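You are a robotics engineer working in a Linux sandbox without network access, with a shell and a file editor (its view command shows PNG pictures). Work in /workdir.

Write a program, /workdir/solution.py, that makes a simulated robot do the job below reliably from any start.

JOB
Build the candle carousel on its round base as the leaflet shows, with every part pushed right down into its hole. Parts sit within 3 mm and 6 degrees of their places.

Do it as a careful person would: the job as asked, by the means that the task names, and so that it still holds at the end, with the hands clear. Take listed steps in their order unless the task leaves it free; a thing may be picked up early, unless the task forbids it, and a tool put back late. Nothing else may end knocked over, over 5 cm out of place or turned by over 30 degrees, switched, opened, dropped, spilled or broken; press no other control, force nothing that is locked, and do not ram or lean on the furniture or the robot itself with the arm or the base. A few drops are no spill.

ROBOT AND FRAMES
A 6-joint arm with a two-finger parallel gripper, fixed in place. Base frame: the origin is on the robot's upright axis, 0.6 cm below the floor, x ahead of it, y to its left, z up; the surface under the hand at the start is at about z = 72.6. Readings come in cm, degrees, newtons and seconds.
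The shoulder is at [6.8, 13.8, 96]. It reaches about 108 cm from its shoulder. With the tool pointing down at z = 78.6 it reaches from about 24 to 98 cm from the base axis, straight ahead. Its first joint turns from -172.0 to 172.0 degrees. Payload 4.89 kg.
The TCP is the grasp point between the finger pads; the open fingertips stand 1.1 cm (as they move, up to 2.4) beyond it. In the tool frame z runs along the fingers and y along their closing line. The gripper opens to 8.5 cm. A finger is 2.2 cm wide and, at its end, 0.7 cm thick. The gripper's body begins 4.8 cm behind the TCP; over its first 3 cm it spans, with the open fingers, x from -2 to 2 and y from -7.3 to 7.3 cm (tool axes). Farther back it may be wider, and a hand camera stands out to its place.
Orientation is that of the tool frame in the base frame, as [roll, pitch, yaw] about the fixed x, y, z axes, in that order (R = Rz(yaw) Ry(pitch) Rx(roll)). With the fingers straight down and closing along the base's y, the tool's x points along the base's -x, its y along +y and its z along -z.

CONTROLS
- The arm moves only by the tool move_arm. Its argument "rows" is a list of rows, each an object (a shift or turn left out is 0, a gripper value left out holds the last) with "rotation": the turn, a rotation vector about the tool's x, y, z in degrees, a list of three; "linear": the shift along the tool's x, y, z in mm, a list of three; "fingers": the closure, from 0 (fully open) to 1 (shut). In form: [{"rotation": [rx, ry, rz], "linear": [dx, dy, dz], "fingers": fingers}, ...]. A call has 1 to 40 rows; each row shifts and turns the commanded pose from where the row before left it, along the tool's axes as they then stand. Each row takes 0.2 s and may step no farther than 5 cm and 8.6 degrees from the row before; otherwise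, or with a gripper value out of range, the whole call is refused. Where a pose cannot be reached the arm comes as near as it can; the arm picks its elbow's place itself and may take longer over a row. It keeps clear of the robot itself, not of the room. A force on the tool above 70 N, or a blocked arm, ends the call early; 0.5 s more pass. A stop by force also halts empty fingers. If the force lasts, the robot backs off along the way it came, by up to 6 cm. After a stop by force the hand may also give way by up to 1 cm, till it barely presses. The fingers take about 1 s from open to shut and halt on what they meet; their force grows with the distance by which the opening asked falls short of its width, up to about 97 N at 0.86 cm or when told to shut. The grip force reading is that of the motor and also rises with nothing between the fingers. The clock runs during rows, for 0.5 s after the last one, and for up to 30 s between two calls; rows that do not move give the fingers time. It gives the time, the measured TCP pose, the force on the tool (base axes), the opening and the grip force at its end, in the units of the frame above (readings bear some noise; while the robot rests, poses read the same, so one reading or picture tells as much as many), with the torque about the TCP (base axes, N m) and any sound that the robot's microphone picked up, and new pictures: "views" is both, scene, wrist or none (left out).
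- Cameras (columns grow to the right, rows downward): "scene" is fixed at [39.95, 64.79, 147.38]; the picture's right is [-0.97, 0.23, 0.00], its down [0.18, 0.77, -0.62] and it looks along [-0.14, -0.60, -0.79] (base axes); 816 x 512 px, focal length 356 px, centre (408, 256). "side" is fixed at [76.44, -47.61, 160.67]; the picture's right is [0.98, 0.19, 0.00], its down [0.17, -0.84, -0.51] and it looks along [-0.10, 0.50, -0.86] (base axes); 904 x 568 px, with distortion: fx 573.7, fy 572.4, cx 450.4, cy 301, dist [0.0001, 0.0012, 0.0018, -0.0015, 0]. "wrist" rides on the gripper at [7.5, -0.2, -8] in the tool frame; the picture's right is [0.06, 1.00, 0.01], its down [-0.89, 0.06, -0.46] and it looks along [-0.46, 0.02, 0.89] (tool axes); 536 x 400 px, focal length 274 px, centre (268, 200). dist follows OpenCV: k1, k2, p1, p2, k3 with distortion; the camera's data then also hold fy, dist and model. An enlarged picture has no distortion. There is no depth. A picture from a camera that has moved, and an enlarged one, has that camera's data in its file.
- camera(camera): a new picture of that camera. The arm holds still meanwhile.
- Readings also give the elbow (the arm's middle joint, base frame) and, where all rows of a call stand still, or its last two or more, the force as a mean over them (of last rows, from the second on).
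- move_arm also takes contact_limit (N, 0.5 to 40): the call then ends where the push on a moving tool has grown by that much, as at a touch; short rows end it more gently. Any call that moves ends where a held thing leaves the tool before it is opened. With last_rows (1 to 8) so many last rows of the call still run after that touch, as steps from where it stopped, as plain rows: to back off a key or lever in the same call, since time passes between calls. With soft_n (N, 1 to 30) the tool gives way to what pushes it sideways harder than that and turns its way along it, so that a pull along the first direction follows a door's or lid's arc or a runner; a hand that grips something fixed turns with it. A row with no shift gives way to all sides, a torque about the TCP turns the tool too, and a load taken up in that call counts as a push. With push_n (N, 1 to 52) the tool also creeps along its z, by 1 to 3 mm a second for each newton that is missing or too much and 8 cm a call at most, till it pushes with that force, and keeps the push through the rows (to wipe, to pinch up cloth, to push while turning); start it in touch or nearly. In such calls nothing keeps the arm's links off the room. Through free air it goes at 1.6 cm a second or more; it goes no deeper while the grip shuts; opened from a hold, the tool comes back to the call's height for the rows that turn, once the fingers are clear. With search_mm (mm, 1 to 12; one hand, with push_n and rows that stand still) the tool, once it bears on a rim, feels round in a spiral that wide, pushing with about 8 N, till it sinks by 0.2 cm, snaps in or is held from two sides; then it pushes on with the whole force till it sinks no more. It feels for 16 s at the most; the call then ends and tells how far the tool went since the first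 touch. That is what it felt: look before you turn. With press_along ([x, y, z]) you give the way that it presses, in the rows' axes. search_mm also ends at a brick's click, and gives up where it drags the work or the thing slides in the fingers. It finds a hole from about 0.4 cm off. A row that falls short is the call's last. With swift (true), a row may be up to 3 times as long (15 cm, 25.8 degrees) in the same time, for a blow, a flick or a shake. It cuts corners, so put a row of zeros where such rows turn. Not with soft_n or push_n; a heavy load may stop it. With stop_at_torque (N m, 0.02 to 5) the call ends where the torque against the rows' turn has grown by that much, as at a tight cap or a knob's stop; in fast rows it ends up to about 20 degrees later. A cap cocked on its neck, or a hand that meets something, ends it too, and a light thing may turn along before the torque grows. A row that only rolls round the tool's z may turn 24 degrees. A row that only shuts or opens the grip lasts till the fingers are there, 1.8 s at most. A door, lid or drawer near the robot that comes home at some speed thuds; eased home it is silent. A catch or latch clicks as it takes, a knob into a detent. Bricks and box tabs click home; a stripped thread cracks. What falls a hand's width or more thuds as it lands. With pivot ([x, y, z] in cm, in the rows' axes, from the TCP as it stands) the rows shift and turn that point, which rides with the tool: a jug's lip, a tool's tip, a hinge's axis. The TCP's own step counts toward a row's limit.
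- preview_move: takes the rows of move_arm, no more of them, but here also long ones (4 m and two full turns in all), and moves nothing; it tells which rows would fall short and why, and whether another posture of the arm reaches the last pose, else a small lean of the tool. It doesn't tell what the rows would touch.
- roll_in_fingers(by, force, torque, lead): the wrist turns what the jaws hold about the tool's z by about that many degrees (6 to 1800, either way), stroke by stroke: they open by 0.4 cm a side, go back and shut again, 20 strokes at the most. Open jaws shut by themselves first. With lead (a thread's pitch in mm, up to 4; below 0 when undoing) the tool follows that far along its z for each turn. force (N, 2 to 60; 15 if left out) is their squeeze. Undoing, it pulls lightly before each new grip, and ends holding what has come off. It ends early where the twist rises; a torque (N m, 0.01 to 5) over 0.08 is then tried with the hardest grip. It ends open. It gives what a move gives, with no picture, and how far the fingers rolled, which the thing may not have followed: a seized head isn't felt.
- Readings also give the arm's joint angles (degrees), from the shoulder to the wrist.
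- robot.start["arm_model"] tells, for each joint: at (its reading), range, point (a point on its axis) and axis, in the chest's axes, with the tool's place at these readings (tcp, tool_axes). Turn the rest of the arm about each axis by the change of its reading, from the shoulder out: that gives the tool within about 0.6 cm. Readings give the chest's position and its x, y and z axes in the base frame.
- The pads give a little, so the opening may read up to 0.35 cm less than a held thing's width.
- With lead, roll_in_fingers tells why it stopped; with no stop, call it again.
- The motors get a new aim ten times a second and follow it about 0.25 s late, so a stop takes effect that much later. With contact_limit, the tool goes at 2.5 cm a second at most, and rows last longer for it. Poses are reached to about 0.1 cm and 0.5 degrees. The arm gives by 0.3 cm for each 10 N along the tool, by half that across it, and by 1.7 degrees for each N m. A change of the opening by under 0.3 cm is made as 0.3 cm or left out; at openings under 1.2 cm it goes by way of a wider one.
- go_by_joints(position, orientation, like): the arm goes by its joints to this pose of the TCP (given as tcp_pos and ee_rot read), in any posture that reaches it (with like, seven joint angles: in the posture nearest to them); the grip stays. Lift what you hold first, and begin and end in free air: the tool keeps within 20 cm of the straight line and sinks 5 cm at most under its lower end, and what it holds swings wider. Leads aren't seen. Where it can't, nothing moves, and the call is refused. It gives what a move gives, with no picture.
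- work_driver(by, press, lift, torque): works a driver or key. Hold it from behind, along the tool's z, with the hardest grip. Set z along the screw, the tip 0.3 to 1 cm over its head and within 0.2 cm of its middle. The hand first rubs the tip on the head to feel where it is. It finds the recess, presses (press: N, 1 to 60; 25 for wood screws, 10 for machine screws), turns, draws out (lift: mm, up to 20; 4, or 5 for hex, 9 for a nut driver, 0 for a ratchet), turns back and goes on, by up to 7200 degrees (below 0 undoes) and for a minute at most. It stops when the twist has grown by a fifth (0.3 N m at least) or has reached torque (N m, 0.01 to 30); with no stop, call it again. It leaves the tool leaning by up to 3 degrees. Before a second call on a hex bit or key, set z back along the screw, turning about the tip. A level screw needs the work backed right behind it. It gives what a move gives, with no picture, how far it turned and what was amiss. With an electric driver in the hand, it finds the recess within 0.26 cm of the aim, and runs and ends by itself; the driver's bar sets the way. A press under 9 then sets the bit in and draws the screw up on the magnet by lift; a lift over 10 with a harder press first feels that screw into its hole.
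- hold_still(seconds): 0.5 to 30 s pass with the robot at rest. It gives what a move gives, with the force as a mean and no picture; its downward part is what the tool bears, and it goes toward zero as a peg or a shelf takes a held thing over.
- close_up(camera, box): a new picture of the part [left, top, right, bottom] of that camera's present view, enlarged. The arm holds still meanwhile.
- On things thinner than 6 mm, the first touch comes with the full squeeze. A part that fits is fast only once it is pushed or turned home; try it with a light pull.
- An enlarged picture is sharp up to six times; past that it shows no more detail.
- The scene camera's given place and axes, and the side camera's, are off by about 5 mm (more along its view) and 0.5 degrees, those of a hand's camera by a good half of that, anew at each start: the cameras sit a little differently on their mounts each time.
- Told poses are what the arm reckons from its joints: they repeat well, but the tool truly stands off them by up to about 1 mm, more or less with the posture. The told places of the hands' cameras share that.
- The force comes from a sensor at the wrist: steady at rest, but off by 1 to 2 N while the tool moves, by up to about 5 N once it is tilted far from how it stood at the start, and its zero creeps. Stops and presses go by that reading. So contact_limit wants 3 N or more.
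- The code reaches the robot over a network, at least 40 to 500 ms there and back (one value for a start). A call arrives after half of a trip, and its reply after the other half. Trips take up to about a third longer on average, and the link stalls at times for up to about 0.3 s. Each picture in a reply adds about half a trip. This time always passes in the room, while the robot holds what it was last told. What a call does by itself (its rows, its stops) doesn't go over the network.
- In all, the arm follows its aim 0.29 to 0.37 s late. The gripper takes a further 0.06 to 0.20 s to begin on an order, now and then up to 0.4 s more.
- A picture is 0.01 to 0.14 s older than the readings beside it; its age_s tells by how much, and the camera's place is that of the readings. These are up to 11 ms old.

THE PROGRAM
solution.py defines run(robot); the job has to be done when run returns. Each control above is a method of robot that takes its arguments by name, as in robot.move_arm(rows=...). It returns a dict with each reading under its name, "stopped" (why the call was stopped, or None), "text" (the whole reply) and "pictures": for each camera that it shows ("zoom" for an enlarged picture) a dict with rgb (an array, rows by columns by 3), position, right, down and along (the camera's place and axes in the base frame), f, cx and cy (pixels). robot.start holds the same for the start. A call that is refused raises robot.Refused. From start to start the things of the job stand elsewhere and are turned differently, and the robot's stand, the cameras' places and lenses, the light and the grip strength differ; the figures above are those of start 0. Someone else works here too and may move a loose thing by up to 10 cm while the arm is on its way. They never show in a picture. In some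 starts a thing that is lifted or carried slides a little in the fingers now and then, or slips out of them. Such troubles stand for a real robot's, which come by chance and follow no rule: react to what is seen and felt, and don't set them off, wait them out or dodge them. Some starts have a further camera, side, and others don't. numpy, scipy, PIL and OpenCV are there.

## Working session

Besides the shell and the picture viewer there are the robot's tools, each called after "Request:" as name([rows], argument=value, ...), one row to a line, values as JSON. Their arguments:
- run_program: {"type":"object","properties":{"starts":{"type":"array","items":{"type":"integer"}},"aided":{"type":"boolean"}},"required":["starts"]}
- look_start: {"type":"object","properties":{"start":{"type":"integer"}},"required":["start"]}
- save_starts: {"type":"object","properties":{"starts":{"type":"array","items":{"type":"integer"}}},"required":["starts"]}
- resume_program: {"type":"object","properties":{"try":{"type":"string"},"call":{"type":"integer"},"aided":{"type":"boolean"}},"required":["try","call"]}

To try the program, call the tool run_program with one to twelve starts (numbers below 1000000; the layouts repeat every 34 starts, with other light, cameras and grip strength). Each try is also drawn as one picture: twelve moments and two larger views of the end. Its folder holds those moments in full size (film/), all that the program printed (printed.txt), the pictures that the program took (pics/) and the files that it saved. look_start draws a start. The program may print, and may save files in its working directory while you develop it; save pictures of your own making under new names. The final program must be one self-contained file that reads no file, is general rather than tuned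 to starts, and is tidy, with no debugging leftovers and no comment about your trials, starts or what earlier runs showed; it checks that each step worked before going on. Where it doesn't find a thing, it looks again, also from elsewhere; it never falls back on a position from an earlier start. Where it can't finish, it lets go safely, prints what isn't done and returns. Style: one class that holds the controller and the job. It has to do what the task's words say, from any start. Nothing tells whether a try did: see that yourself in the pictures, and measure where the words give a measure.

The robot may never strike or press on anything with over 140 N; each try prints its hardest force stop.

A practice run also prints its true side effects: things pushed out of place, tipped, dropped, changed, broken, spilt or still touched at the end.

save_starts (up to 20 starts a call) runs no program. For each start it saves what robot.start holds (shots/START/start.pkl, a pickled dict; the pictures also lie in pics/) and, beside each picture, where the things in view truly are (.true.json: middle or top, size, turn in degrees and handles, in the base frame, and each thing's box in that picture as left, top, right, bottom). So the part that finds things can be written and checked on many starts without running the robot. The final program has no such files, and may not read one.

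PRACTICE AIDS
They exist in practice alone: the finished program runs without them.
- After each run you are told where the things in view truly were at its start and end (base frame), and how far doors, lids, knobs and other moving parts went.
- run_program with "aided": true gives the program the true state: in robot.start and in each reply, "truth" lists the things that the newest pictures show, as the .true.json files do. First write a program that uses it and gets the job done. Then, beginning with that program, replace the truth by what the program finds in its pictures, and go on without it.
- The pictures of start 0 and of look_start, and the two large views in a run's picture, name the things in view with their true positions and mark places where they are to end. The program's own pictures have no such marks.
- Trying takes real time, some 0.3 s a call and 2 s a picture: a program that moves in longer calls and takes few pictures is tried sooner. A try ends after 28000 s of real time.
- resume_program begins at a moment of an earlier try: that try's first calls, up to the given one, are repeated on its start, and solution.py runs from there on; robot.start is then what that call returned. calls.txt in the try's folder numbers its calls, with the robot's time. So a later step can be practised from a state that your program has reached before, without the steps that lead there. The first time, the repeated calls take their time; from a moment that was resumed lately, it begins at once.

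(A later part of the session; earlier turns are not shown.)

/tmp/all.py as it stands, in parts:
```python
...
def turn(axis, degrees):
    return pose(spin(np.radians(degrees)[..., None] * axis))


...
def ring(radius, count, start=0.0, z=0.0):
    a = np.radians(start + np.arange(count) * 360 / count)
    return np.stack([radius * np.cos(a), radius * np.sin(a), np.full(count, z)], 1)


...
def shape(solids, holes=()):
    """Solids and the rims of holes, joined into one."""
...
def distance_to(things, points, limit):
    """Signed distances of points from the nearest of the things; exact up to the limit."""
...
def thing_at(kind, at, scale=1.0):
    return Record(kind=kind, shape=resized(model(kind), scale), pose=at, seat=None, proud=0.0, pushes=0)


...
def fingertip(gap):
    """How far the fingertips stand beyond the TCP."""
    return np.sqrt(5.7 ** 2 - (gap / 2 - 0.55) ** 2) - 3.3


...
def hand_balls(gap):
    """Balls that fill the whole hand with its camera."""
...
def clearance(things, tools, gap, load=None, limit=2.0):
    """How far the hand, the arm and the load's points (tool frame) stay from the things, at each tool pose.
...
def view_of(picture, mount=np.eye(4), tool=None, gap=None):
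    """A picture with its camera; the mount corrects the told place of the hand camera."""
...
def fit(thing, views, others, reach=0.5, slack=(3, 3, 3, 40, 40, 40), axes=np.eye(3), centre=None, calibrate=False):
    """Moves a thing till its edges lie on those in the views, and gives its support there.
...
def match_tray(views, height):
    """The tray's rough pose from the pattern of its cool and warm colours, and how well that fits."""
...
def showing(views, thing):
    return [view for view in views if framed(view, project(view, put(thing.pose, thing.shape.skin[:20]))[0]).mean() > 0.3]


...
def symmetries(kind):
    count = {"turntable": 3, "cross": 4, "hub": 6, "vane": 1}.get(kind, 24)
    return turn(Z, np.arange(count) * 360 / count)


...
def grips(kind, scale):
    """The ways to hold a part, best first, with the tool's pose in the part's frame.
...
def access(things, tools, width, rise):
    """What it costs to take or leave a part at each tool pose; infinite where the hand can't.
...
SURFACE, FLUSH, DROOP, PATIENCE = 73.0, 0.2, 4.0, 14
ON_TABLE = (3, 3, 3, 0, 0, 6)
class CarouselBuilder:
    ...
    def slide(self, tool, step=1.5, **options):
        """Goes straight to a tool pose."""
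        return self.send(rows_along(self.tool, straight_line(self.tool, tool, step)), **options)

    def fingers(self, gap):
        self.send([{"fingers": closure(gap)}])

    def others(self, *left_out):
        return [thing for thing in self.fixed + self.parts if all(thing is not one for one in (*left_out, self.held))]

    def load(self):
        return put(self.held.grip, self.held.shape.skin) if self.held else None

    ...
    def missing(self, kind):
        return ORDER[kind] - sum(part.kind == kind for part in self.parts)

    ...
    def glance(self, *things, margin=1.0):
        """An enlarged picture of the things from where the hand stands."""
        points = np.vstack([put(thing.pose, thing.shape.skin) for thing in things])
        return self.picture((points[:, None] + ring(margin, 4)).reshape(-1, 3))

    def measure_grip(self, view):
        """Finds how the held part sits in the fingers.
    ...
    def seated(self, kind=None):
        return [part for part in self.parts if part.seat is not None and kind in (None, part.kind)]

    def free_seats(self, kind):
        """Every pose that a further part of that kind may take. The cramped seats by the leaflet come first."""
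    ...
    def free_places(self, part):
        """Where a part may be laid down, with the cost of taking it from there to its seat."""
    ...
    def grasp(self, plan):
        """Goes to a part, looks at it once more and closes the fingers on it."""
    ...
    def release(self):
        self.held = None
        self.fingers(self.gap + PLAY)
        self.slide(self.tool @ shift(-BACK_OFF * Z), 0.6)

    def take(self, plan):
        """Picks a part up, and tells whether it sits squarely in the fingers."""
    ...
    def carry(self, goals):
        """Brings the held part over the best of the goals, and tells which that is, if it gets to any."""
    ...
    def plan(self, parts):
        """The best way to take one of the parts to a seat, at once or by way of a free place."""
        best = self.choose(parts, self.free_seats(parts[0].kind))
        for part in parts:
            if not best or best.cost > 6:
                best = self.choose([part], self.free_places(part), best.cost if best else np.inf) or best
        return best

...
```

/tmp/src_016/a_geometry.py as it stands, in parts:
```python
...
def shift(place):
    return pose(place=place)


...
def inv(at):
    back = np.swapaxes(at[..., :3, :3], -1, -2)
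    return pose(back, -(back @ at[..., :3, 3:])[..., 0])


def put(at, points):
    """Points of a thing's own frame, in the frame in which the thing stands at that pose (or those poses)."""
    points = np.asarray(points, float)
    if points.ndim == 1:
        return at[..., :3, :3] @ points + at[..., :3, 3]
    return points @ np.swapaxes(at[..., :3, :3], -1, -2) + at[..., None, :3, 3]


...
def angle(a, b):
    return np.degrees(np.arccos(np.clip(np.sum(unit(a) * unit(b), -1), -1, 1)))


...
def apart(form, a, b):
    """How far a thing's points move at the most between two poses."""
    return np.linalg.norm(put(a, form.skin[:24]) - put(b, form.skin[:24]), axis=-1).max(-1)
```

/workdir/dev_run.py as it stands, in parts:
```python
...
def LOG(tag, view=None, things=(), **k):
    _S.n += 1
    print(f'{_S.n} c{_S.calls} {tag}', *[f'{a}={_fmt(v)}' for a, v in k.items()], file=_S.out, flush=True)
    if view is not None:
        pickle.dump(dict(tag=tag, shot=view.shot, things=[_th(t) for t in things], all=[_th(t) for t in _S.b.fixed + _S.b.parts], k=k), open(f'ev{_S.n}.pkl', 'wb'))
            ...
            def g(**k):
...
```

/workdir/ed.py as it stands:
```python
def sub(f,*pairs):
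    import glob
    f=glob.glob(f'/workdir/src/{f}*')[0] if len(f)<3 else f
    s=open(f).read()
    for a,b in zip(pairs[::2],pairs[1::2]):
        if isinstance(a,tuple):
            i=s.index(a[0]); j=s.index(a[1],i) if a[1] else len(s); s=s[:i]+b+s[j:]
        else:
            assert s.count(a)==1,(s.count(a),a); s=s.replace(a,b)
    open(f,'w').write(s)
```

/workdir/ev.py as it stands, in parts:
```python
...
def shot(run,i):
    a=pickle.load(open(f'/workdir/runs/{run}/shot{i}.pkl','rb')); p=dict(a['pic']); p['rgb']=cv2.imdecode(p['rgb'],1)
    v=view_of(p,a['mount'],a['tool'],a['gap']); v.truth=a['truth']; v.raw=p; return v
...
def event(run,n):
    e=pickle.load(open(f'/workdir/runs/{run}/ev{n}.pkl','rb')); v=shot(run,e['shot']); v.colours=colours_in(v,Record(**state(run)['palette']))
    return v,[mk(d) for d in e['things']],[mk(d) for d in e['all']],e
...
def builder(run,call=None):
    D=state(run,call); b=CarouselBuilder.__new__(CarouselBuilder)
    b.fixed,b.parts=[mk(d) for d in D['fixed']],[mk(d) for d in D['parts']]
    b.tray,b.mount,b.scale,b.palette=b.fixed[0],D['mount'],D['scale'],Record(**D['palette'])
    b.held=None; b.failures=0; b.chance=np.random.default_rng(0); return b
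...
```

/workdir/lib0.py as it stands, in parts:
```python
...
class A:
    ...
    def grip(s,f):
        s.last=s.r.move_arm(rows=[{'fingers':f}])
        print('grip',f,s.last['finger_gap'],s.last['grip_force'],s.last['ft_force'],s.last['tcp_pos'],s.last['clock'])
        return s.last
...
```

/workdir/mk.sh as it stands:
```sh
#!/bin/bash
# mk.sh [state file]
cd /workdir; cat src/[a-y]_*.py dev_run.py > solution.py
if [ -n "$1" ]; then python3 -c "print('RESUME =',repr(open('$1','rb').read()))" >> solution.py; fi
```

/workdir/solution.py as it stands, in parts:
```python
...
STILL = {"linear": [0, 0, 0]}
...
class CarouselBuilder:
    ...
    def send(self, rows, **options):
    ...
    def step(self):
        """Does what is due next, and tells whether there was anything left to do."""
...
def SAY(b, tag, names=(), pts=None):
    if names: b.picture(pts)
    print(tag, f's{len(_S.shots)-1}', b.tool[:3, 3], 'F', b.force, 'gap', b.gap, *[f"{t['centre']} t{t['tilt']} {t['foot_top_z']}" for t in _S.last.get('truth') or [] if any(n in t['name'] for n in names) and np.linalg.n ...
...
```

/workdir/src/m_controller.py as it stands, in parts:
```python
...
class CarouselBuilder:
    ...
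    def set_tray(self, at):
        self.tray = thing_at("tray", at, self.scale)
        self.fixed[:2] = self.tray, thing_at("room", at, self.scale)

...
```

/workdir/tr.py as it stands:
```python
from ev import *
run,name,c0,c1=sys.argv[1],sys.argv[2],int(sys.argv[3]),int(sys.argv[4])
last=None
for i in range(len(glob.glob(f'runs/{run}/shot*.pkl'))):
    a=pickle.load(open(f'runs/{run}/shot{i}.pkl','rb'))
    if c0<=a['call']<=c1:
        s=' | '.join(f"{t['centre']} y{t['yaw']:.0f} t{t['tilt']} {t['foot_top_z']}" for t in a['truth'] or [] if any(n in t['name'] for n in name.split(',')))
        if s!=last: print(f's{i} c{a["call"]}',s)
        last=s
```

Request:
resume_program(try="018_start15", call=179, aided=true)

```text
start 15: the program ran to its end; ended at 300 s after 12 calls; force stops 0; side effects: none; picture: runs/019_start15/film.png
truly, at the start (base frame, cm): carousel turntable middle [81.8, 23.3, 83.1], turned 92.0 degrees; small turned tree middle [37.8, 24.7, 76.2], turned -44.0 degrees; small turned tree middle [54.3, 17.0, 76.2], turned 168.0 degrees; small turned tree middle [46.5, 16.2, 76.2], turned -150.0 degrees; turned pillar middle [84.4, 14.0, 81.2], turned 105.0 degrees; turned pillar middle [88.4, 18.3, 81.2], turned 64.0 degrees; turned pillar middle [88.1, 10.5, 81.2], turned -115.0 degrees; turned pillar middle [92.2, 14.8, 81.2], turned -4.0 degrees; carousel cross middle [71.9, 1.8, 73.8], turned 20.0 degrees; thin candle middle [42.0, 27.3, 77.1], turned -154.0 degrees; thin candle middle [45.6, 31.1, 77.1], turned 18.0 degrees; thin candle middle [54.8, 44.4, 77.1], turned 76.0 degrees; thin candle middle [59.5, 45.7, 77.1], turned 50.0 degrees; vane hub middle [53.2, 10.1, 75.3], turned 41.0 degrees; wooden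 vane middle [24.3, 39.9, 74.1], turned 135.0 degrees; wooden vane middle [37.4, 37.9, 75.5], turned 137.0 degrees
truly, at the end (base frame, cm): carousel turntable middle [63.1, 27.4, 83.7], turned 77.0 degrees; small turned tree middle [61.1, 25.2, 78.4], turned 27.0 degrees; small turned tree middle [66.1, 26.7, 78.4], turned 73.0 degrees; small turned tree middle [62.2, 30.2, 78.4], turned -117.0 degrees; turned pillar middle [84.4, 14.0, 81.2], turned 105.0 degrees; turned pillar middle [88.4, 18.3, 81.2], turned 64.0 degrees; turned pillar middle [88.1, 10.5, 81.2], turned -115.0 degrees; turned pillar middle [92.2, 14.8, 81.2], turned -4.0 degrees; carousel cross middle [71.9, 1.8, 73.8], turned 20.0 degrees; thin candle middle [42.0, 27.3, 77.1], turned -154.0 degrees; thin candle middle [45.6, 31.1, 77.1], turned 18.0 degrees; thin candle middle [54.8, 44.4, 77.1], turned 76.0 degrees; thin candle middle [59.5, 45.7, 77.1], turned 50.0 degrees; vane hub middle [53.2, 10.1, 75.3], turned 41.0 degrees; wooden vane middle [24.3, 39.9, 74.1], turned 135.0 degrees; wooden vane middle [37.4, 37.9, 75.5], turned 137.0 degrees
start s0 [60.42 24.71 79.  ] F [-2.01 -1.97  8.14] gap 2.44 [61.0, 25.1, 78.3] t1 [75.4, 81.1] [65.8, 26.5, 78.7] t6 [75.6, 81.7] [61.9, 29.9, 78.7] t6 [75.7, 81.7]
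eased s1 [60.42 24.7  79.  ] F [-0.3 -0.9  2.9] gap 2.44 [61.0, 25.1, 78.3] t1 [75.4, 81.2] [65.8, 26.4, 78.7] t7 [75.7, 81.7] [61.9, 29.9, 78.7] t7 [75.7, 81.7]
open s2 [60.4  24.7  78.95] F [-0.03 -0.72  0.61] gap 3.48 [61.1, 25.2, 78.4] t0 [75.5, 81.3] [66.1, 26.7, 78.4] t0 [75.5, 81.3] [62.2, 30.2, 78.4] t0 [75.5, 81.3]
back s3 [59.79 24.39 80.77] F [ 0.1 -0.6 -0.9] gap 3.48 [61.1, 25.2, 78.4] t0 [75.5, 81.3] [66.1, 26.7, 78.4] t0 [75.5, 81.3] [62.2, 30.2, 78.4] t0 [75.5, 81.3]
back s4 [59.19 23.96 82.7 ] F [ 0.4 -1.  -0.8] gap 3.48 [61.1, 25.2, 78.4] t0 [75.5, 81.3] [66.1, 26.7, 78.4] t0 [75.5, 81.3] [62.2, 30.2, 78.4] t0 [75.5, 81.3]
back s5 [58.56 23.67 84.58] F [-0.2 -0.2 -1.5] gap 3.48 [61.1, 25.2, 78.4] t0 [75.5, 81.3] [66.1, 26.7, 78.4] t0 [75.5, 81.3] [62.2, 30.2, 78.4] t0 [75.5, 81.3]
```

```bash
cd /workdir && cat > q28.py <<'E'
from ev import *
for run,n,call in [('018_start6',108,395),('018_start15',144,457),('018_start15',72,249)]:
    v,th,al,e=event(run,n); b=builder(run,call)
    b.parts=[t for t in al if t.kind not in('tray','room','leaflet')]
    part=min((p for p in b.parts if p.kind=='tree'),key=lambda p:apart(p.shape,p.pose,th[0].pose)); part.pose=th[0].pose
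    b.held=part; b.tool=v.tool; b.gap=part.width=v.gap; part.grip=inv(v.tool)@part.pose
    print(run,e['tag'],'grip',part.grip[:3,3],part.grip[:3,2],'at',put(inv(b.tray.pose),b.tool[:3,3]))
    t=time.time(); g=b.free_places(part); print('places',np.isfinite(g.costs).sum(),len(g.costs),np.sort(g.costs)[:8],time.time()-t)
    tools=g.poses@inv(part.grip); a=access(b.others(),shift(0.15*Z)@tools,part.width,g.rise)
    print(' access',np.isfinite(a).sum(),'tilts',np.unique(angle(tools[:,:3,2],-Z).round()), 'free now',clearance(b.others(),b.tool[None],b.gap,b.load()))
E
OMP_NUM_THREADS=1 python3 q28.py; sed -n '/^67 /,/^74 /p' runs/018_start15/log.txt | cut -c1-200; grep -n "def apart" -A8 src/a_geometry.py
```

```text
018_start6 grip grip [ 1.611 -0.005  1.575] [-0.982 -0.012  0.187] at [-11.342 -12.657   6.235]
places 72 72 [7.656 7.714 7.946 7.954 8.123 8.133 8.19  8.201] 5.694845914840698
 access 0 tilts [ 44. 130.] free now [2.]
018_start15 grip grip [ 1.641 -0.014  1.452] [-0.987 -0.     0.161] at [9.729 9.13  5.968]
places 72 72 [ 8.072  8.081  8.552  8.563 10.914 11.146 14.5   15.119] 6.806558132171631
 access 0 tilts [ 29. 143.] free now [2.]
018_start15 grip grip [-1.078 -0.015  3.352] [ 0.641  0.001 -0.768] at [-3.336 -1.348  6.998]
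places 72 72 [ 8.075  8.084  8.555  8.566 11.06  11.297 12.932 13.265] 7.2130327224731445
 access 0 tilts [ 74. 127.] free now [0.603]
67 c253 before support=0.58 move=[-0.02 0.09 0.00] tilt=18.89 cost=7.72 skew=0.00 grip=[-1.06 0.00 3.37] axis=[0.64 -0.00 -0.77]
68 c256 shut error=[0.00 0.01 0.01] gap=-0.04 force=[0.20 0.06 0.24] squeeze=30.20
69 c258 grip slid=False support=[0.42 0.42] move=[-0.02 -0.02 0.00] free=0.01 turn=[-0.03 0.40 -0.04]
70 c261 grip slid=False support=[0.56 0.56] move=[-0.02 -0.00 0.00] free=-0.02 turn=[0.19 -0.28 -0.00]
71 c263 holder support=0.12 samples=115 move=[-0.05 -0.06 -0.00] turn=[-0.18 0.12 0.05]
72 c263 grip slid=False support=[0.60 0.60] move=[0.01 0.01 -0.00] free=-0.03 turn=[0.05 -0.10 0.02]
73 c264 TROUBLE what=the hand met something
== tree 2 call 264 parts 20 real 577 cpu 90
74 c264 TROUBLE what=there is no way to lay the tree down
275:def apart(form, a, b):
276-    """How far a thing's points move at the most between two poses."""
277-    return np.linalg.norm(put(a, form.skin[:24]) - put(b, form.skin[:24]), axis=-1).max(-1)
```

```bash
cd /workdir && python3 tr.py 018_start15 tree,turntable 250 330 | cut -c1-260 | head -8; python3 ev.py 018_start15 67 69 70 71 76 77; cat > q29.py <<'E'
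from ev import *
run='018_start15'
for n in (69,70,71,76):
    v,th,al,e=event(run,n); tt=[t for t in al if t.kind=='turntable'][0]
    print(n,'shaft in tool',put(inv(v.tool)@tt.pose,np.array([[0,0,20],[0,0,17],[0,0,11.5]])*tt.shape.scale).round(1).tolist(), clearance([tt],v.tool[None],v.gap))
E
python3 q29.py
```

```text
s71 c253 [63.1, 27.4, 83.7] y77 t0 [74.2, 93.1] | [62.1, 26.1, 78.4] y25 t32 [75.2, 81.6] | [66.1, 26.8, 78.4] y73 t0 [75.5, 81.3] | [62.2, 30.2, 78.4] y-117 t0 [75.5, 81.3]
s72 c258 [63.1, 27.5, 85.5] y77 t3 [75.7, 95.3] | [62.0, 26.1, 81.4] y24 t32 [78.2, 84.6] | [66.1, 26.6, 80.3] y73 t3 [77.3, 83.2] | [62.2, 30.1, 80.1] y-117 t3 [77.1, 83.0]
s73 c261 [60.9, 29.1, 84.2] y76 t22 [73.0, 95.4] | [61.1, 25.1, 81.1] y80 t0 [78.2, 83.9] | [63.9, 41.6, 74.4] y124 t101 [72.4, 76.5] | [62.5, 35.9, 75.9] y147 t101 [73.7, 78.2]
s74 c263 [60.0, 27.9, 84.2] y77 t22 [73.5, 95.0] | [61.1, 25.1, 79.9] y81 t0 [77.0, 82.8] | [63.9, 41.6, 74.4] y124 t101 [72.4, 76.5] | [62.5, 35.9, 75.9] y147 t101 [73.7, 78.2]
s75 c267 [63.1, 27.4, 83.7] y93 t0 [74.2, 93.1] | [61.1, 25.2, 81.2] y50 t0 [78.3, 84.0] | [63.9, 41.6, 74.4] y124 t101 [72.4, 76.5] | [62.5, 36.0, 75.9] y147 t101 [73.7, 78.2]
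s76 c269 [63.1, 27.4, 83.7] y93 t0 [74.2, 93.1] | [61.1, 25.1, 79.8] y50 t0 [76.9, 82.7] | [63.9, 41.6, 74.4] y124 t101 [72.4, 76.5] | [62.5, 36.0, 75.9] y147 t101 [73.7, 78.2]
s77 c311 [63.1, 27.4, 83.7] y88 t0 [74.2, 93.1] | [61.0, 25.3, 79.6] y52 t0 [76.7, 82.4] | [63.9, 41.6, 74.4] y124 t101 [72.4, 76.5] | [62.5, 36.0, 75.9] y147 t101 [73.7, 78.2]
s78 c326 [63.1, 27.4, 83.7] y82 t0 [74.2, 93.1] | [61.3, 25.0, 78.4] y53 t0 [75.5, 81.3] | [63.9, 41.6, 74.4] y124 t101 [72.4, 76.5] | [62.5, 36.0, 75.9] y147 t101 [73.7, 78.2]
69 shaft in tool [[4.6, -2.6, -9.7], [4.0, -1.9, -7.0], [3.0, -0.5, -2.1]] [0.713]
70 shaft in tool [[9.1, 2.9, -7.6], [7.3, 2.9, -5.4], [4.0, 2.9, -1.4]] [0.675]
71 shaft in tool [[9.7, 3.0, -8.5], [7.9, 3.0, -6.3], [4.6, 2.9, -2.3]] [0.603]
76 shaft in tool [[10.9, 2.2, -7.7], [9.1, 2.2, -5.5], [5.8, 2.2, -1.5]] [0.924]
```

View /workdir/v/a.png

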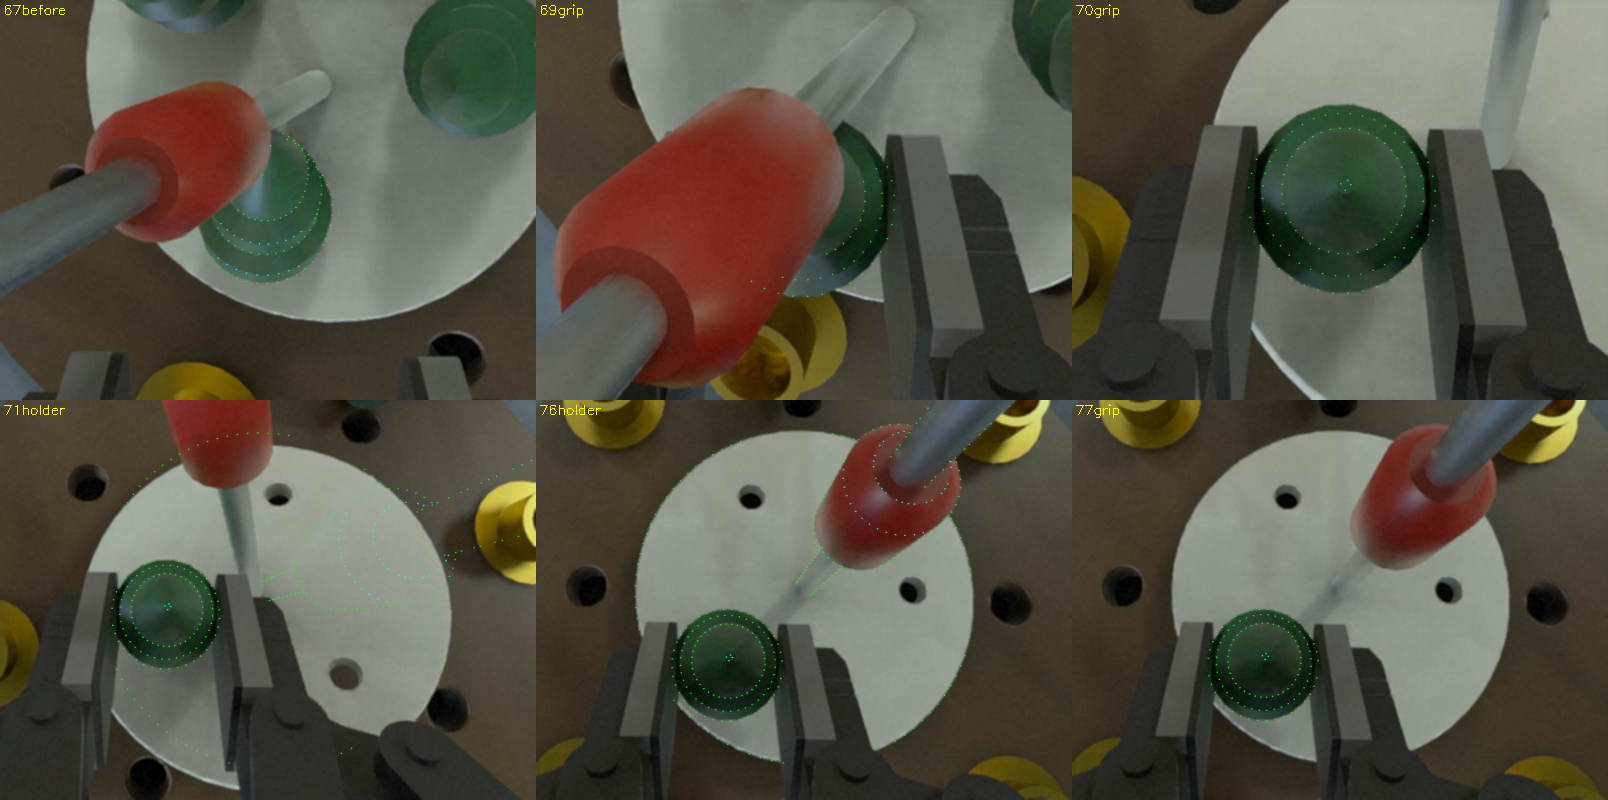

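```bash
cd /workdir && rm -rf /tmp/src_018 && cp -r src /tmp/src_018 && python3 - <<'E'
from ed import sub
sub('g',
'''def hold(place, width, cost=0.0, closing=Y):
    return Record(place=np.array(place, float), width=width, cost=cost, closing=closing)
''','''def hold(place, width, cost=0.0, closing=Y, azimuth=0, leans=range(-180, 180, 10)):
    return Record(place=np.array(place, float), width=width, cost=cost, closing=closing, azimuth=azimuth, leans=leans)
''',
'''"cross": ([hold((x, 0, 0.5), 2.18, x - 2.8) for x in (2.8, 3.6, 5)], 0, (0.3, 0.15)),''',
'''"cross": ([hold(0.5 * Z, 5.35, azimuth=45, leans=[0]), *(hold((0, y, 0.5), 2.18, y, X) for y in (3, 5))],
                      0, (0.3, 0.15)),''',
'''    for spot, lean, depth, roll in product(holds, range(-180, 180, 10), depths, rolls):
''','''    for (spot, lean), depth, roll in product([(spot, lean) for spot in holds for lean in spot.leans], depths, rolls):
''',
'''Record(tool=turn(Z, azimuth) @ tool,''','''Record(tool=turn(Z, spot.azimuth + azimuth) @ tool,''',
'''    asides = np.array([0, -0.3, 0.3] if kind == "vane" else [0.0])
''','''    asides = np.array([0, -0.3, 0.3]) if kind == "vane" else np.zeros(len(symmetries(kind)))
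''',
'''                best[i] = Record(cost=costs[i].min(), grip=grip, tool=tools[i, costs[i].argmin()])
''','''                k = costs[i].argmin()
                best[i] = Record(cost=costs[i, k], grip=grip, tool=tools[i, k], aside=asides[k])
''',
'''        lies = [(turn(Y, {"turntable": 104, "tree": 102}.get(kind, 90)) @ turn(Z, roll), 0) for roll in (0, 180)]
''','''        flat = {"turntable": 104, "tree": 102}.get(kind, 90)
        lies = [(turn(Y, flat - short) @ turn(Z, roll), short / 3) for short, roll in product((0, 25, 50), (0, 180))]
''')
sub('n',
('''    def take(self, plan):''','''    def carry(self'''),'''    def take(self, plan):
        """Picks a part up, and tells whether it sits squarely in the fingers."""
        part = plan.part
        part.pose = plan.tool @ shift(-plan.aside * Y) @ inv(plan.grip.tool)
        self.grasp(plan)
        squared = 0 < plan.grip.skew < 50 and abs(self.gap - 0.79 * self.scale) < 0.12
        part.grip = inv(plan.grip.square) if squared else shift(plan.aside * Y) @ part.grip
        ways = np.vstack([Z, ring(0.5, 8, 0, 1), ring(1, 8, 0, 1)])
        room = [clearance(self.others(self.tray), shift(np.outer([1, 2, 3], way)) @ self.tool, self.gap, self.load(), 0.1)
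                for way in ways]
        if self.slide(shift(3 * ways[np.round(np.sum(room, 1), 1).argmax()]) @ self.tool, 0.4):
            raise RuntimeError(f"the {part.kind} didn't come up")
        self.measure_grip(self.glance(part))
        return squared or not plan.grip.skew

''',
'''        aside = {"cross": 3.0, "hub": 3.5}.get(part.kind, 0)
''','''        aside = {"cross": -3.0 * X, "hub": 3.5 * Y}.get(part.kind, 0 * Y)
''',
'''@ shift(aside * Y), 0.3)''','''@ shift(aside), 0.3)''',
'''        self.slide(shift(np.clip((self.force - self.weight) * [0.015, 0.015, 0.04], -0.3, 2)) @ self.tool, 0.3)
        self.release()
''','''        self.ease()
        self.release()

    def ease(self):
        """Takes the push off the held part. The turntable tips when a tree is pushed, and is let come level again."""
        level = self.tool[2, 3] + 0.22 * (self.held.kind == "tree")
        for _ in range(3):
            give = np.clip((self.force - self.weight) * [0.015, 0.015, 0.04], -0.3, 2)
            self.slide(shift(give + (level - self.tool[2, 3]) * Z) @ self.tool, 0.2)
            LOG("ease", off=self.tool[2, 3] - level, force=self.force - self.weight)
            if self.tool[2, 3] > level - 0.06:
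                break
''',
'''        kinds, known = ("turntable", "candle", "cross", "tree", "hub", "vane"), len(self.parts)
''','''        kinds, known = ("turntable", "candle", "cross", "tree", "hub", "vane"), len(self.parts)
        for kind in ("cross", "hub"):
            if self.missing(kind) and self.seated("turntable"):
                part = thing_at(kind, self.free_seats(kind).poses[0], self.scale)
                if fit(part, showing(views, part), self.others(), 0.7).support > 0.36:
                    self.parts.append(part)
''')
E
cat > q30.py <<'E'
from ev import *
g=grips('cross',0.94); print(len(g),[(x.cost,x.width,x.skew) for x in g[:6]])
b=builder('018_start24',365); p=b.plan([q for q in b.parts if q.kind=='cross']); print(p.cost,p.grip.width,p.goals.seats is not None, angle(p.tool[:3,2],-Z))
E
OMP_NUM_THREADS=1 python3 q30.py; python3 lg.py 018_start29 | cut -c1-200 | tail -18 | head -6; head -3 runs/018_start3/log.txt
```

```text
104 [(np.float64(3.0), 2.0492, np.float64(90.0)), (np.float64(3.0952380952380953), 2.0492, np.float64(90.0)), (np.float64(3.0952380952380953), 2.0492, np.float64(90.0)), (np.float64(3.1904761904761907), 2.0492, np.float64(90.0)), (np.float64(3.2857142857142856), 2.0492, np.float64(90.0)), (np.float64(3.2857142857142856), 2.0492, np.float64(90.0))]
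25.924533103141442 2.0500843243614715 False 0.07017963980941765
cand1 c727 #238 t0 $0.3 d-1.51 p0.01/14 s0.77
cand2 c749 #248 t0 $0.5 d-1.46 p0.05/15 s0.76
cand3 c773 #258 t0 $0.4 d-1.54 p-0.03/16 s0.59 #281 SORT n13 
hub0 c808 #282 t0 $0.3 285 c819 NOTE drop=hub at=[-0.02 -0.16 25.07] 286 c820 TROUBLE what=the hub slipped out of the fingers
hub0 c820 #306 SORT n13  parts=19
hub0 c886 307 c886 TROUBLE what=a hub is missing
== turntable 0 call 1 parts 0 real 1 cpu 0
1 c35 TROUBLE what=the tray isn't to be found
== turntable 0 call 35 parts 0 real 33 cpu 4
```

```bash
cd /workdir && cat > q31.py <<'E'
from ev import *
for sc in (0.94,1.0):
  for w in (5.35,5.45):
    width=w*sc
    for depth in (0.3,0.15):
        tool=turn(Z,45)@shift(0.5*sc*Z)@turn(Y,180)@shift((depth-fingertip(width))*Z)
        balls=hand_balls(round(width+0.7,1)); print(sc,w,depth,np.min(distance_to([thing_at('cross',np.eye(4),sc)],put(tool,balls[:,:3]),5.0)-balls[:,3]))
E
python3 q31.py; python3 ev.py 018_start3 s0 s1 s2 s3 s4 s5 s12 s13
```

```text
0.94 5.35 0.3 0.2513000000000002
0.94 5.35 0.15 0.2513000000000002
0.94 5.45 0.3 0.29830000000000007
0.94 5.45 0.15 0.29830000000000007
1.0 5.35 0.3 0.30000000000000016
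1.0 5.35 0.15 0.30000000000000016
1.0 5.45 0.3 0.37500000000000033
1.0 5.45 0.15 0.37500000000000033
```

View /workdir/v/a.png

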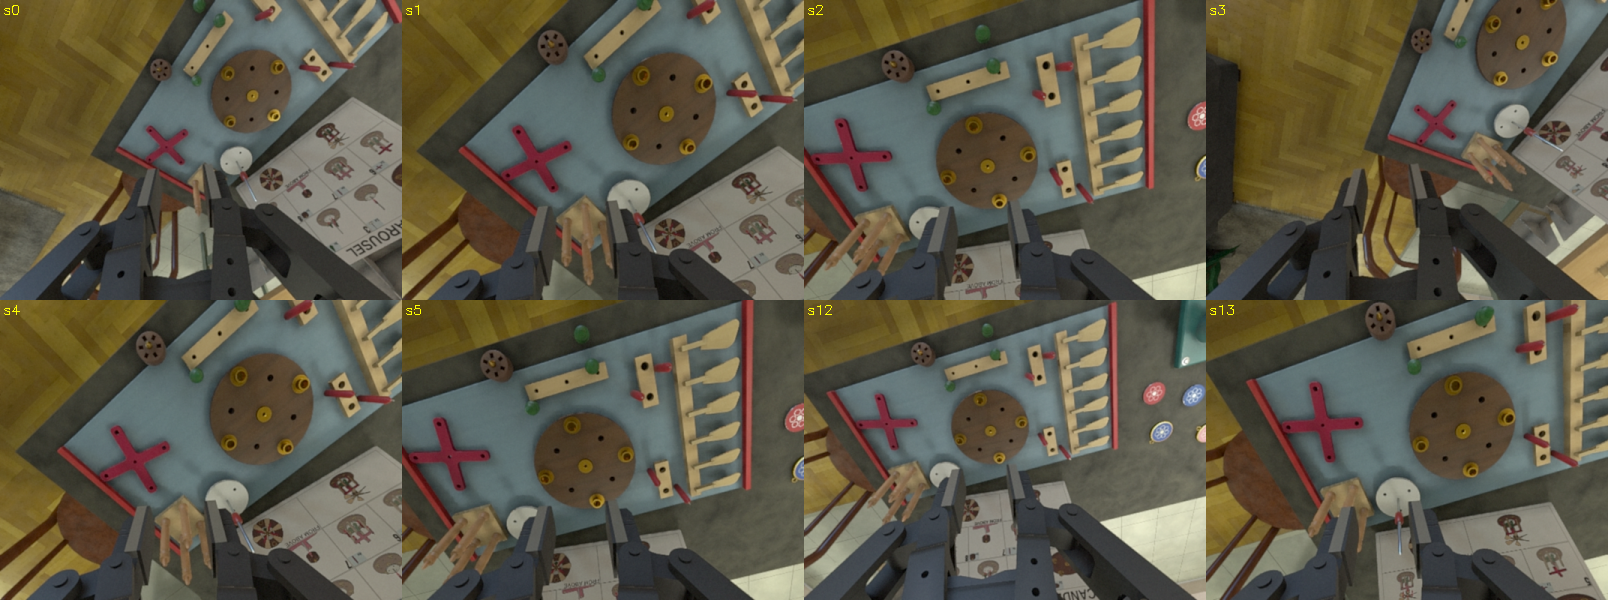

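```bash
cd /workdir && python3 - <<'E'
from ed import sub
sub('g','''Record(tool=turn(Z, spot.azimuth + azimuth) @ tool,''','''Record(tool=turn(Z, azimuth) @ tool,''',
'''hand = turn(Y, 180 + lean) @''','''hand = turn(Z, spot.azimuth) @ turn(Y, 180 + lean) @''')
E
OMP_NUM_THREADS=1 python3 q30.py; cat > q32.py <<'E'
from ev import *
import pickle
for run in sorted(glob.glob('runs/01[68]_*')):
    run=run[5:]; n=run.split('start')[1]
    try: S=pickle.load(open(f'shots/{n}/start.pkl','rb')); D=[d for d in (pickle.load(open(f,'rb')) for f in glob.glob(f'runs/{run}/state*.pkl')) if d['palette']][0]
    except Exception as e: print(run,e); continue
    vs=[view_of(p) for k,p in S['pictures'].items() if k!='wrist']+[shot(run,0)]
    sc,at=match_tray(vs,SURFACE); T=D['fixed'][0]['pose']; close=[shot(run,1),shot(run,2)]
    t=thing_at('tray',at); out=[(at-T)[:3,3].round(1)]
    fit(t,close,[],3.5,ON_TABLE); out+=[round(fit(t,close,[],1.5,ON_TABLE,calibrate=True).support,2),(t.pose-T)[:3,3].round(1)]
    t=thing_at('tray',at); s=1
    for reach in (3.5,2,1.5,1):
        r=fit(t,close,[],reach,ON_TABLE,calibrate=True); s*=r.growth; t=thing_at('tray',t.pose,s); out+=[round(r.support,2)]
    print(run,round(sc,2),*out,(t.pose-T)[:3,3].round(1),round(s,3),round(D['scale'],3))
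E
OMP_NUM_THREADS=1 python3 q32.py
```

```text
108 [(np.float64(0.0), 5.028999999999999, np.float64(0.0)), (np.float64(1.0), 5.028999999999999, np.float64(0.0)), (np.float64(2.0), 5.028999999999999, np.float64(0.0)), (np.float64(3.0), 5.028999999999999, np.float64(0.0)), (np.float64(3.0), 2.0492, np.float64(90.0)), (np.float64(3.0952380952380953), 2.0492, np.float64(90.0))]
1.2030542114757807 5.0311702455659955 True 0.07017963980941765
016_start13 0.38 [ 0.8 -0.8 -0.3] 0.71 [ 0.1  0.2 -0.3] 0.71 0.69 0.7 0.7 [ 0.1  0.1 -0.2] 0.939 0.94
016_start15 list index out of range
016_start17 0.31 [ 0.6 -1.7 -0.4] 0.75 [-0.2  0.1 -0.2] 0.74 0.75 0.74 0.74 [-0.2  0.1 -0.1] 0.942 0.941
016_start2 0.32 [0.2 0.3 0.1] 0.77 [ 0.2  0.  -0.4] 0.76 0.76 0.76 0.76 [ 0.1  0.  -0.4] 1.004 1.001
016_start22 0.35 [ 1.1 -1.5  0.1] 0.69 [0.1 0.3 0.1] 0.69 0.69 0.69 0.69 [-0.1  0.2  0.3] 0.968 0.962
016_start28 0.42 [ 0.5  0.  -0.5] 0.74 [ 0.2  0.1 -0.5] 0.74 0.74 0.74 0.73 [ 0.2  0.2 -0.5] 0.998 0.996
016_start31 0.42 [ 0.1 -0.8  0.8] 0.71 [ 0.  -0.  -0.3] 0.72 0.7 0.7 0.7 [ 0.  -0.  -0.3] 0.999 0.998
016_start7 0.3 [ 0.8 -0.9  0.5] 0.74 [ 0.6  0.5 -0.7] 0.74 0.74 0.75 0.75 [ 0.5  0.3 -0.5] 0.97 0.96
018_start13 0.38 [ 0.8 -0.8 -0.3] 0.71 [ 0.1  0.2 -0.3] 0.71 0.69 0.7 0.7 [ 0.1  0.2 -0.2] 0.938 0.94
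018_start15 0.45 [ 0.8 -2.3 -0.3] 0.72 [ 0.2  0.3 -0.2] 0.73 0.71 0.72 0.71 [-0.1 -0.1  0.2] 0.943 0.942
018_start17 0.31 [ 0.6 -1.7 -0.4] 0.75 [-0.1  0.1 -0.2] 0.75 0.75 0.73 0.73 [-0.1  0.1 -0.1] 0.943 0.941
018_start24 0.39 [ 0.8 -1.2  0.2] 0.75 [ 0.4  0.7 -0.8] 0.75 0.74 0.74 0.74 [ 0.2  0.4 -0.4] 0.949 0.94
018_start26 0.31 [0.1 0.2 0. ] 0.72 [ 0.4  0.1 -0.4] 0.72 0.72 0.72 0.72 [ 0.2  0.1 -0.3] 0.977 0.969
018_start29 0.36 [ 1.1 -0.6  0.2] 0.69 [ 0.2  0.1 -0.3] 0.69 0.69 0.69 0.68 [ 0.2  0.1 -0.2] 0.974 0.971
018_start3 0.32 [-0.  -3.6 -0.8] 0.25 [ 0.1 -3.   1. ] 0.2 0.24 0.23 0.24 [ 0.9 -2.7  0.2] 1.018 0.925
018_start6 0.36 [ 0.3 -1.3 -0.5] 0.68 [ 0.7  0.2 -1.2] 0.68 0.68 0.68 0.68 [ 0.4  0.  -0.9] 0.959 0.954
```

```bash
cd /workdir && python3 - <<'E'
from ed import sub
sub('e','''The tray's rough pose from the pattern of its cool and warm colours, and how well that fits.''',
'''How well the tray's pattern of cool and warm colours fits at the best, with its rough pose and size there.''',
'''(-1, None)
    for yaw in range(0, 360, 3):
        own = put(turn(Z, -yaw), cells)
''','''(-1, None, 1.0)
    for yaw, scale in product(range(0, 360, 3), (0.92, 0.96, 1.0, 1.04)):
        own = put(turn(Z, -yaw), cells / scale)
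''',
'''@ turn(Z, yaw)
    return best''','''@ turn(Z, yaw), scale
    return best''')
sub('m','''score, at = match_tray''','''score, at, self.scale = match_tray''')
E
sed -i 's/sc,at=match_tray/t0=time.time(); sc,at,s0=match_tray/; s/t=thing_at(.tray.,at); out=\[/t=thing_at("tray",at,s0); out=[round(time.time()-t0),s0,/; s/for reach in (3.5,2,1.5,1)/for reach in ()/' q32.py; OMP_NUM_THREADS=1 python3 q32.py | cut -d']' -f1,2
```

```text
016_start13 0.44 2 0.92 [-0.2  0.2 -0.3] 0.71 [ 0.1  0.2 -0.2
016_start15 list index out of range
016_start17 0.35 2 0.92 [ 0.6 -0.7 -0.4] 0.75 [-0.2  0.1 -0.1
016_start2 0.32 2 1.0 [0.2 0.3 0.1] 0.77 [ 0.2  0.  -0.4
016_start22 0.37 2 0.96 [ 0.1 -0.5  0.1] 0.68 [-0.1  0.1  0.3
016_start28 0.42 2 1.0 [ 0.5  0.  -0.5] 0.74 [ 0.2  0.1 -0.5
016_start31 0.42 2 1.04 [ 0.1 -1.8  0.8] 0.72 [ 0.2  0.2 -0.6
016_start7 0.32 2 0.96 [-0.2 -0.9  0.5] 0.74 [ 0.4  0.2 -0.4
018_start13 0.44 2 0.92 [-0.2  0.2 -0.3] 0.71 [ 0.1  0.2 -0.2
018_start15 0.45 2 1.0 [ 0.8 -2.3 -0.3] 0.72 [ 0.2  0.3 -0.2
018_start17 0.35 2 0.92 [ 0.6 -0.7 -0.4] 0.75 [-0.1  0.1 -0.1
018_start24 0.43 2 0.92 [-0.2 -0.2  0.2] 0.74 [ 0.   0.2 -0.2
018_start26 0.33 2 0.96 [0.1 0.2 0. ] 0.72 [ 0.1 -0.  -0.1
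018_start29 0.38 2 0.96 [0.1 0.4 0.2] 0.69 [ 0.2  0.1 -0.2
018_start3 0.38 2 0.92 [ 1.  -0.6 -0.8] 0.69 [ 0.2  0.  -0.6
018_start6 0.36 2 1.04 [ 0.3 -2.3 -0.5] 0.27 [ 0.1 -2.  -0.5
```

```bash
cd /workdir && cp /tmp/src_018/e_finding.py /tmp/src_018/m_controller.py src/ && python3 - <<'E'
from ed import sub
sub('e','''[thing_at("tray", np.eye(4))], (-1, None)''','''[thing_at("tray", np.eye(4), 0.96)], (-1, None)''')
sub('m','''            fit(self.tray, close, [], 3.5, ON_TABLE)
            if fit(self.tray, close, [], 1.5, ON_TABLE, calibrate=True).support > 0.4:
                self.set_tray(self.tray.pose)
                return close
''','''            for along, self.scale in product((0, -2.5, 2.5), (0.96, 1.02, 0.92)):
                self.set_tray(at @ shift(along * Y))
                fit(self.tray, close, [], 3.5, ON_TABLE)
                if fit(self.tray, close, [], 1.5, ON_TABLE, calibrate=True).support > 0.45:
                    self.set_tray(self.tray.pose)
                    return close
''')
E
./mk.sh runs/018_start24/state365.pkl; cat >> solution.py <<'E'
def EXP(b):
    b.step(); SAY(b, 'end', ['cross'])
E
```

```text
(no output)
```

Request:
resume_program(try="018_start24", call=365, aided=true)

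```text
start 24: the program ran to its end; ended at 636 s after 42 calls; force stops 0; side effects: none; picture: runs/020_start24/film.png
truly, at the start (base frame, cm): carousel turntable middle [74.3, 35.7, 82.6], turned -18.0 degrees; small turned tree middle [38.9, 23.7, 75.7], turned 79.0 degrees; small turned tree middle [43.7, 24.9, 76.6], turned 29.0 degrees; small turned tree middle [28.6, 31.2, 75.7], turned -74.0 degrees; turned pillar middle [78.5, 27.0, 80.6], turned -105.0 degrees; turned pillar middle [81.8, 32.0, 80.6], turned 67.0 degrees; turned pillar middle [82.9, 24.2, 80.6], turned 7.0 degrees; turned pillar middle [86.1, 29.2, 80.6], turned 29.0 degrees; carousel cross middle [71.1, 13.7, 73.3], turned 28.0 degrees; thin candle middle [34.6, 32.3, 76.6], turned -102.0 degrees; thin candle middle [37.4, 36.7, 76.6], turned 87.0 degrees; thin candle middle [47.3, 47.5, 76.6], turned -101.0 degrees; thin candle middle [48.3, 53.6, 76.6], turned -66.0 degrees; vane hub middle [49.6, 14.2, 74.4], turned 166.0 degrees; wooden vane middle [16.3, 40.0, 74.0], turned -4.0 degrees; wooden vane middle [28.1, 41.9, 74.9], turned 147.0 degrees
truly, at the end (base frame, cm): carousel turntable middle [55.2, 36.3, 83.1], turned -32.0 degrees; small turned tree middle [58.3, 36.2, 77.9], turned -3.0 degrees; small turned tree middle [53.8, 39.0, 77.9], turned 57.0 degrees; small turned tree middle [53.7, 33.7, 77.9], turned 61.0 degrees; turned pillar middle [61.4, 37.6, 80.6], turned -166.0 degrees; turned pillar middle [53.9, 42.5, 80.6], turned 64.0 degrees; turned pillar middle [56.6, 30.0, 80.6], turned -60.0 degrees; turned pillar middle [49.0, 34.9, 80.6], turned -1.0 degrees; carousel cross middle [55.2, 36.3, 87.1], turned 12.0 degrees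; thin candle middle [34.6, 32.3, 76.6], turned -102.0 degrees; thin candle middle [37.4, 36.7, 76.6], turned 87.0 degrees; thin candle middle [47.3, 47.5, 76.6], turned -101.0 degrees; thin candle middle [48.3, 53.6, 76.6], turned -66.0 degrees; vane hub middle [49.6, 14.2, 74.4], turned 166.0 degrees; wooden vane middle [16.3, 40.0, 74.0], turned -4.0 degrees; wooden vane middle [28.1, 41.9, 75.0], turned 147.0 degrees
end s10 [ 69.9   26.82 102.93] F [-0.93 -2.82  0.74] gap 6.0
```

```bash
cd /workdir && cut -c1-180 runs/020_start24/log.txt | grep -v review; python3 tr.py 020_start24 cross 0 100; python3 ev.py 020_start24 1 3 5 7 s5 s7
```

```text
1 c5 before support=0.71 move=[-0.02 0.03 0.00] tilt=0.07 cost=1.20 skew=0.00 grip=[0.00 0.00 2.22] axis=[-0.00 0.00 -1.00]
2 c8 shut error=[0.01 -0.04 -0.06] gap=0.01 force=[-0.79 -0.17 0.90] squeeze=85.10
3 c10 grip slid=False support=[0.66 0.69] move=[0.04 -0.05 -0.00] free=0.09 turn=[-0.16 -0.34 -0.14]
4 c13 grip slid=False support=[0.62 0.67] move=[-0.02 -0.01 -0.00] free=0.07 turn=[-0.42 0.24 0.27]
5 c15 holder support=0.74 samples=132 move=[0.02 0.01 -0.01] turn=[0.00 0.00 -0.00]
6 c15 grip slid=False support=[0.63 0.66] move=[0.02 -0.01 -0.00] free=0.07 turn=[0.30 -0.19 -0.11]
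7 c16 holder support=0.77 samples=161 move=[-0.00 0.01 0.01] turn=[0.07 0.08 -0.00]
8 c20 down nudge=[0.00 0.00 0.00] off=[-0.03 -0.02 -0.27] force=[-0.18 -0.12 0.69]
9 c23 push off=[0.05 0.06 0.26] force=[-0.25 -0.48 25.18]
10 c24 push off=[0.12 0.03 0.25] force=[-0.43 -0.36 35.73]
11 c25 push off=[0.15 0.04 -0.83] force=[-0.41 -0.34 42.80]
12 c26 ease off=-0.01 force=[0.72 0.48 1.59]
13 c29 holder support=0.67 samples=147 move=[0.01 0.04 -0.01] turn=[0.00 0.00 -0.00]
14 c29 seated support=[0.69] off=[0.02 -0.03 0.00] turn=[-0.73 -0.11 -0.17]
24 c41 sorted proud=tu-0.02 cr0.10 tr-0.00 tr-0.01 tr0.01 pi0.02 pi0.02 pi-0.02 pi0.00 parts=20
== None 9 call 42 parts 20 real 857 cpu 6
TRUTH tu0 tr0 tr0 tr0 pi0 pi0 pi0 pi1 cr1 ca0 ca0 ca0 ca0 hu13 va36 va4
s0 c5 [71.1, 13.7, 73.3] y28 t0 [72.8, 73.8]
s1 c10 [71.0, 13.6, 76.2] y28 t0 [75.7, 76.7]
s2 c13 [55.4, 36.2, 95.5] y12 t1 [94.8, 96.1]
s3 c15 [57.7, 34.6, 93.8] y12 t1 [93.2, 94.3]
s5 c29 [55.2, 36.3, 87.1] y12 t1 [86.5, 87.7]
```

View /workdir/v/a.png

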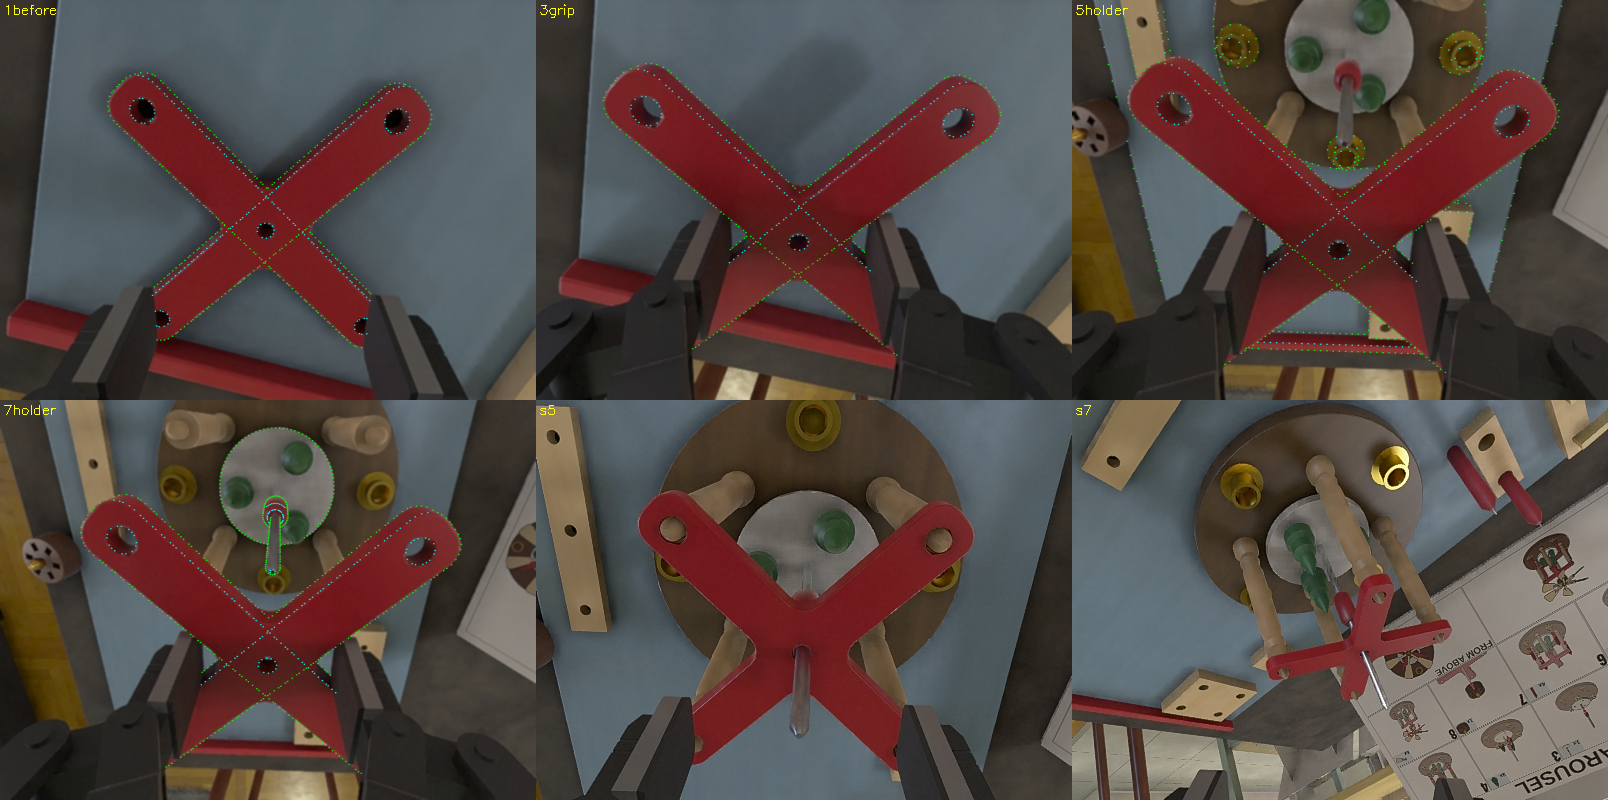

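```bash
cd /workdir && for r in runs/01[68]_*; do echo -n "${r#runs/} $(grep -m1 -o 'squeeze=[0-9]*' $r/log.txt); "; done; sed -n '385,389p' runs/020_start24/calls.txt; ./mk.sh runs/018_start24/state365.pkl; cat >> solution.py <<'E'
def EXP(b):
    down = (-b.tool[2, :3]).tolist()
    b.send([STILL] * 5, push_n=20, press_along=down); SAY(b, 'still', ['cross'])
    for name, axis, deg in (('yaw', Z, 1.5), ('x', X, 1.5), ('y', Y, 1.5), ('yaw', Z, 3)):
        b.send([{"rotation": (axis * deg * s).tolist()} for s in (1, 0, -1, -1, 0, 1)] + [STILL] * 2, push_n=20, press_along=down); SAY(b, name, ['cross'])
E
```

```text
016_start13 squeeze=75; 016_start15 ; 016_start17 squeeze=33; 016_start2 squeeze=40; 016_start22 squeeze=71; 016_start28 squeeze=23; 016_start31 squeeze=40; 016_start7 squeeze=50; 018_start13 squeeze=89; 018_start15 squeeze=30; 018_start17 squeeze=31; 018_start24 squeeze=87; 018_start26 squeeze=93; 018_start29 squeeze=27; 018_start3 squeeze=46; 018_start6 squeeze=56; 385 605.1 s move_arm
386 607.8 s move_arm
387 610.3 s move_arm
388 612.0 s move_arm
389 613.7 s move_arm
```

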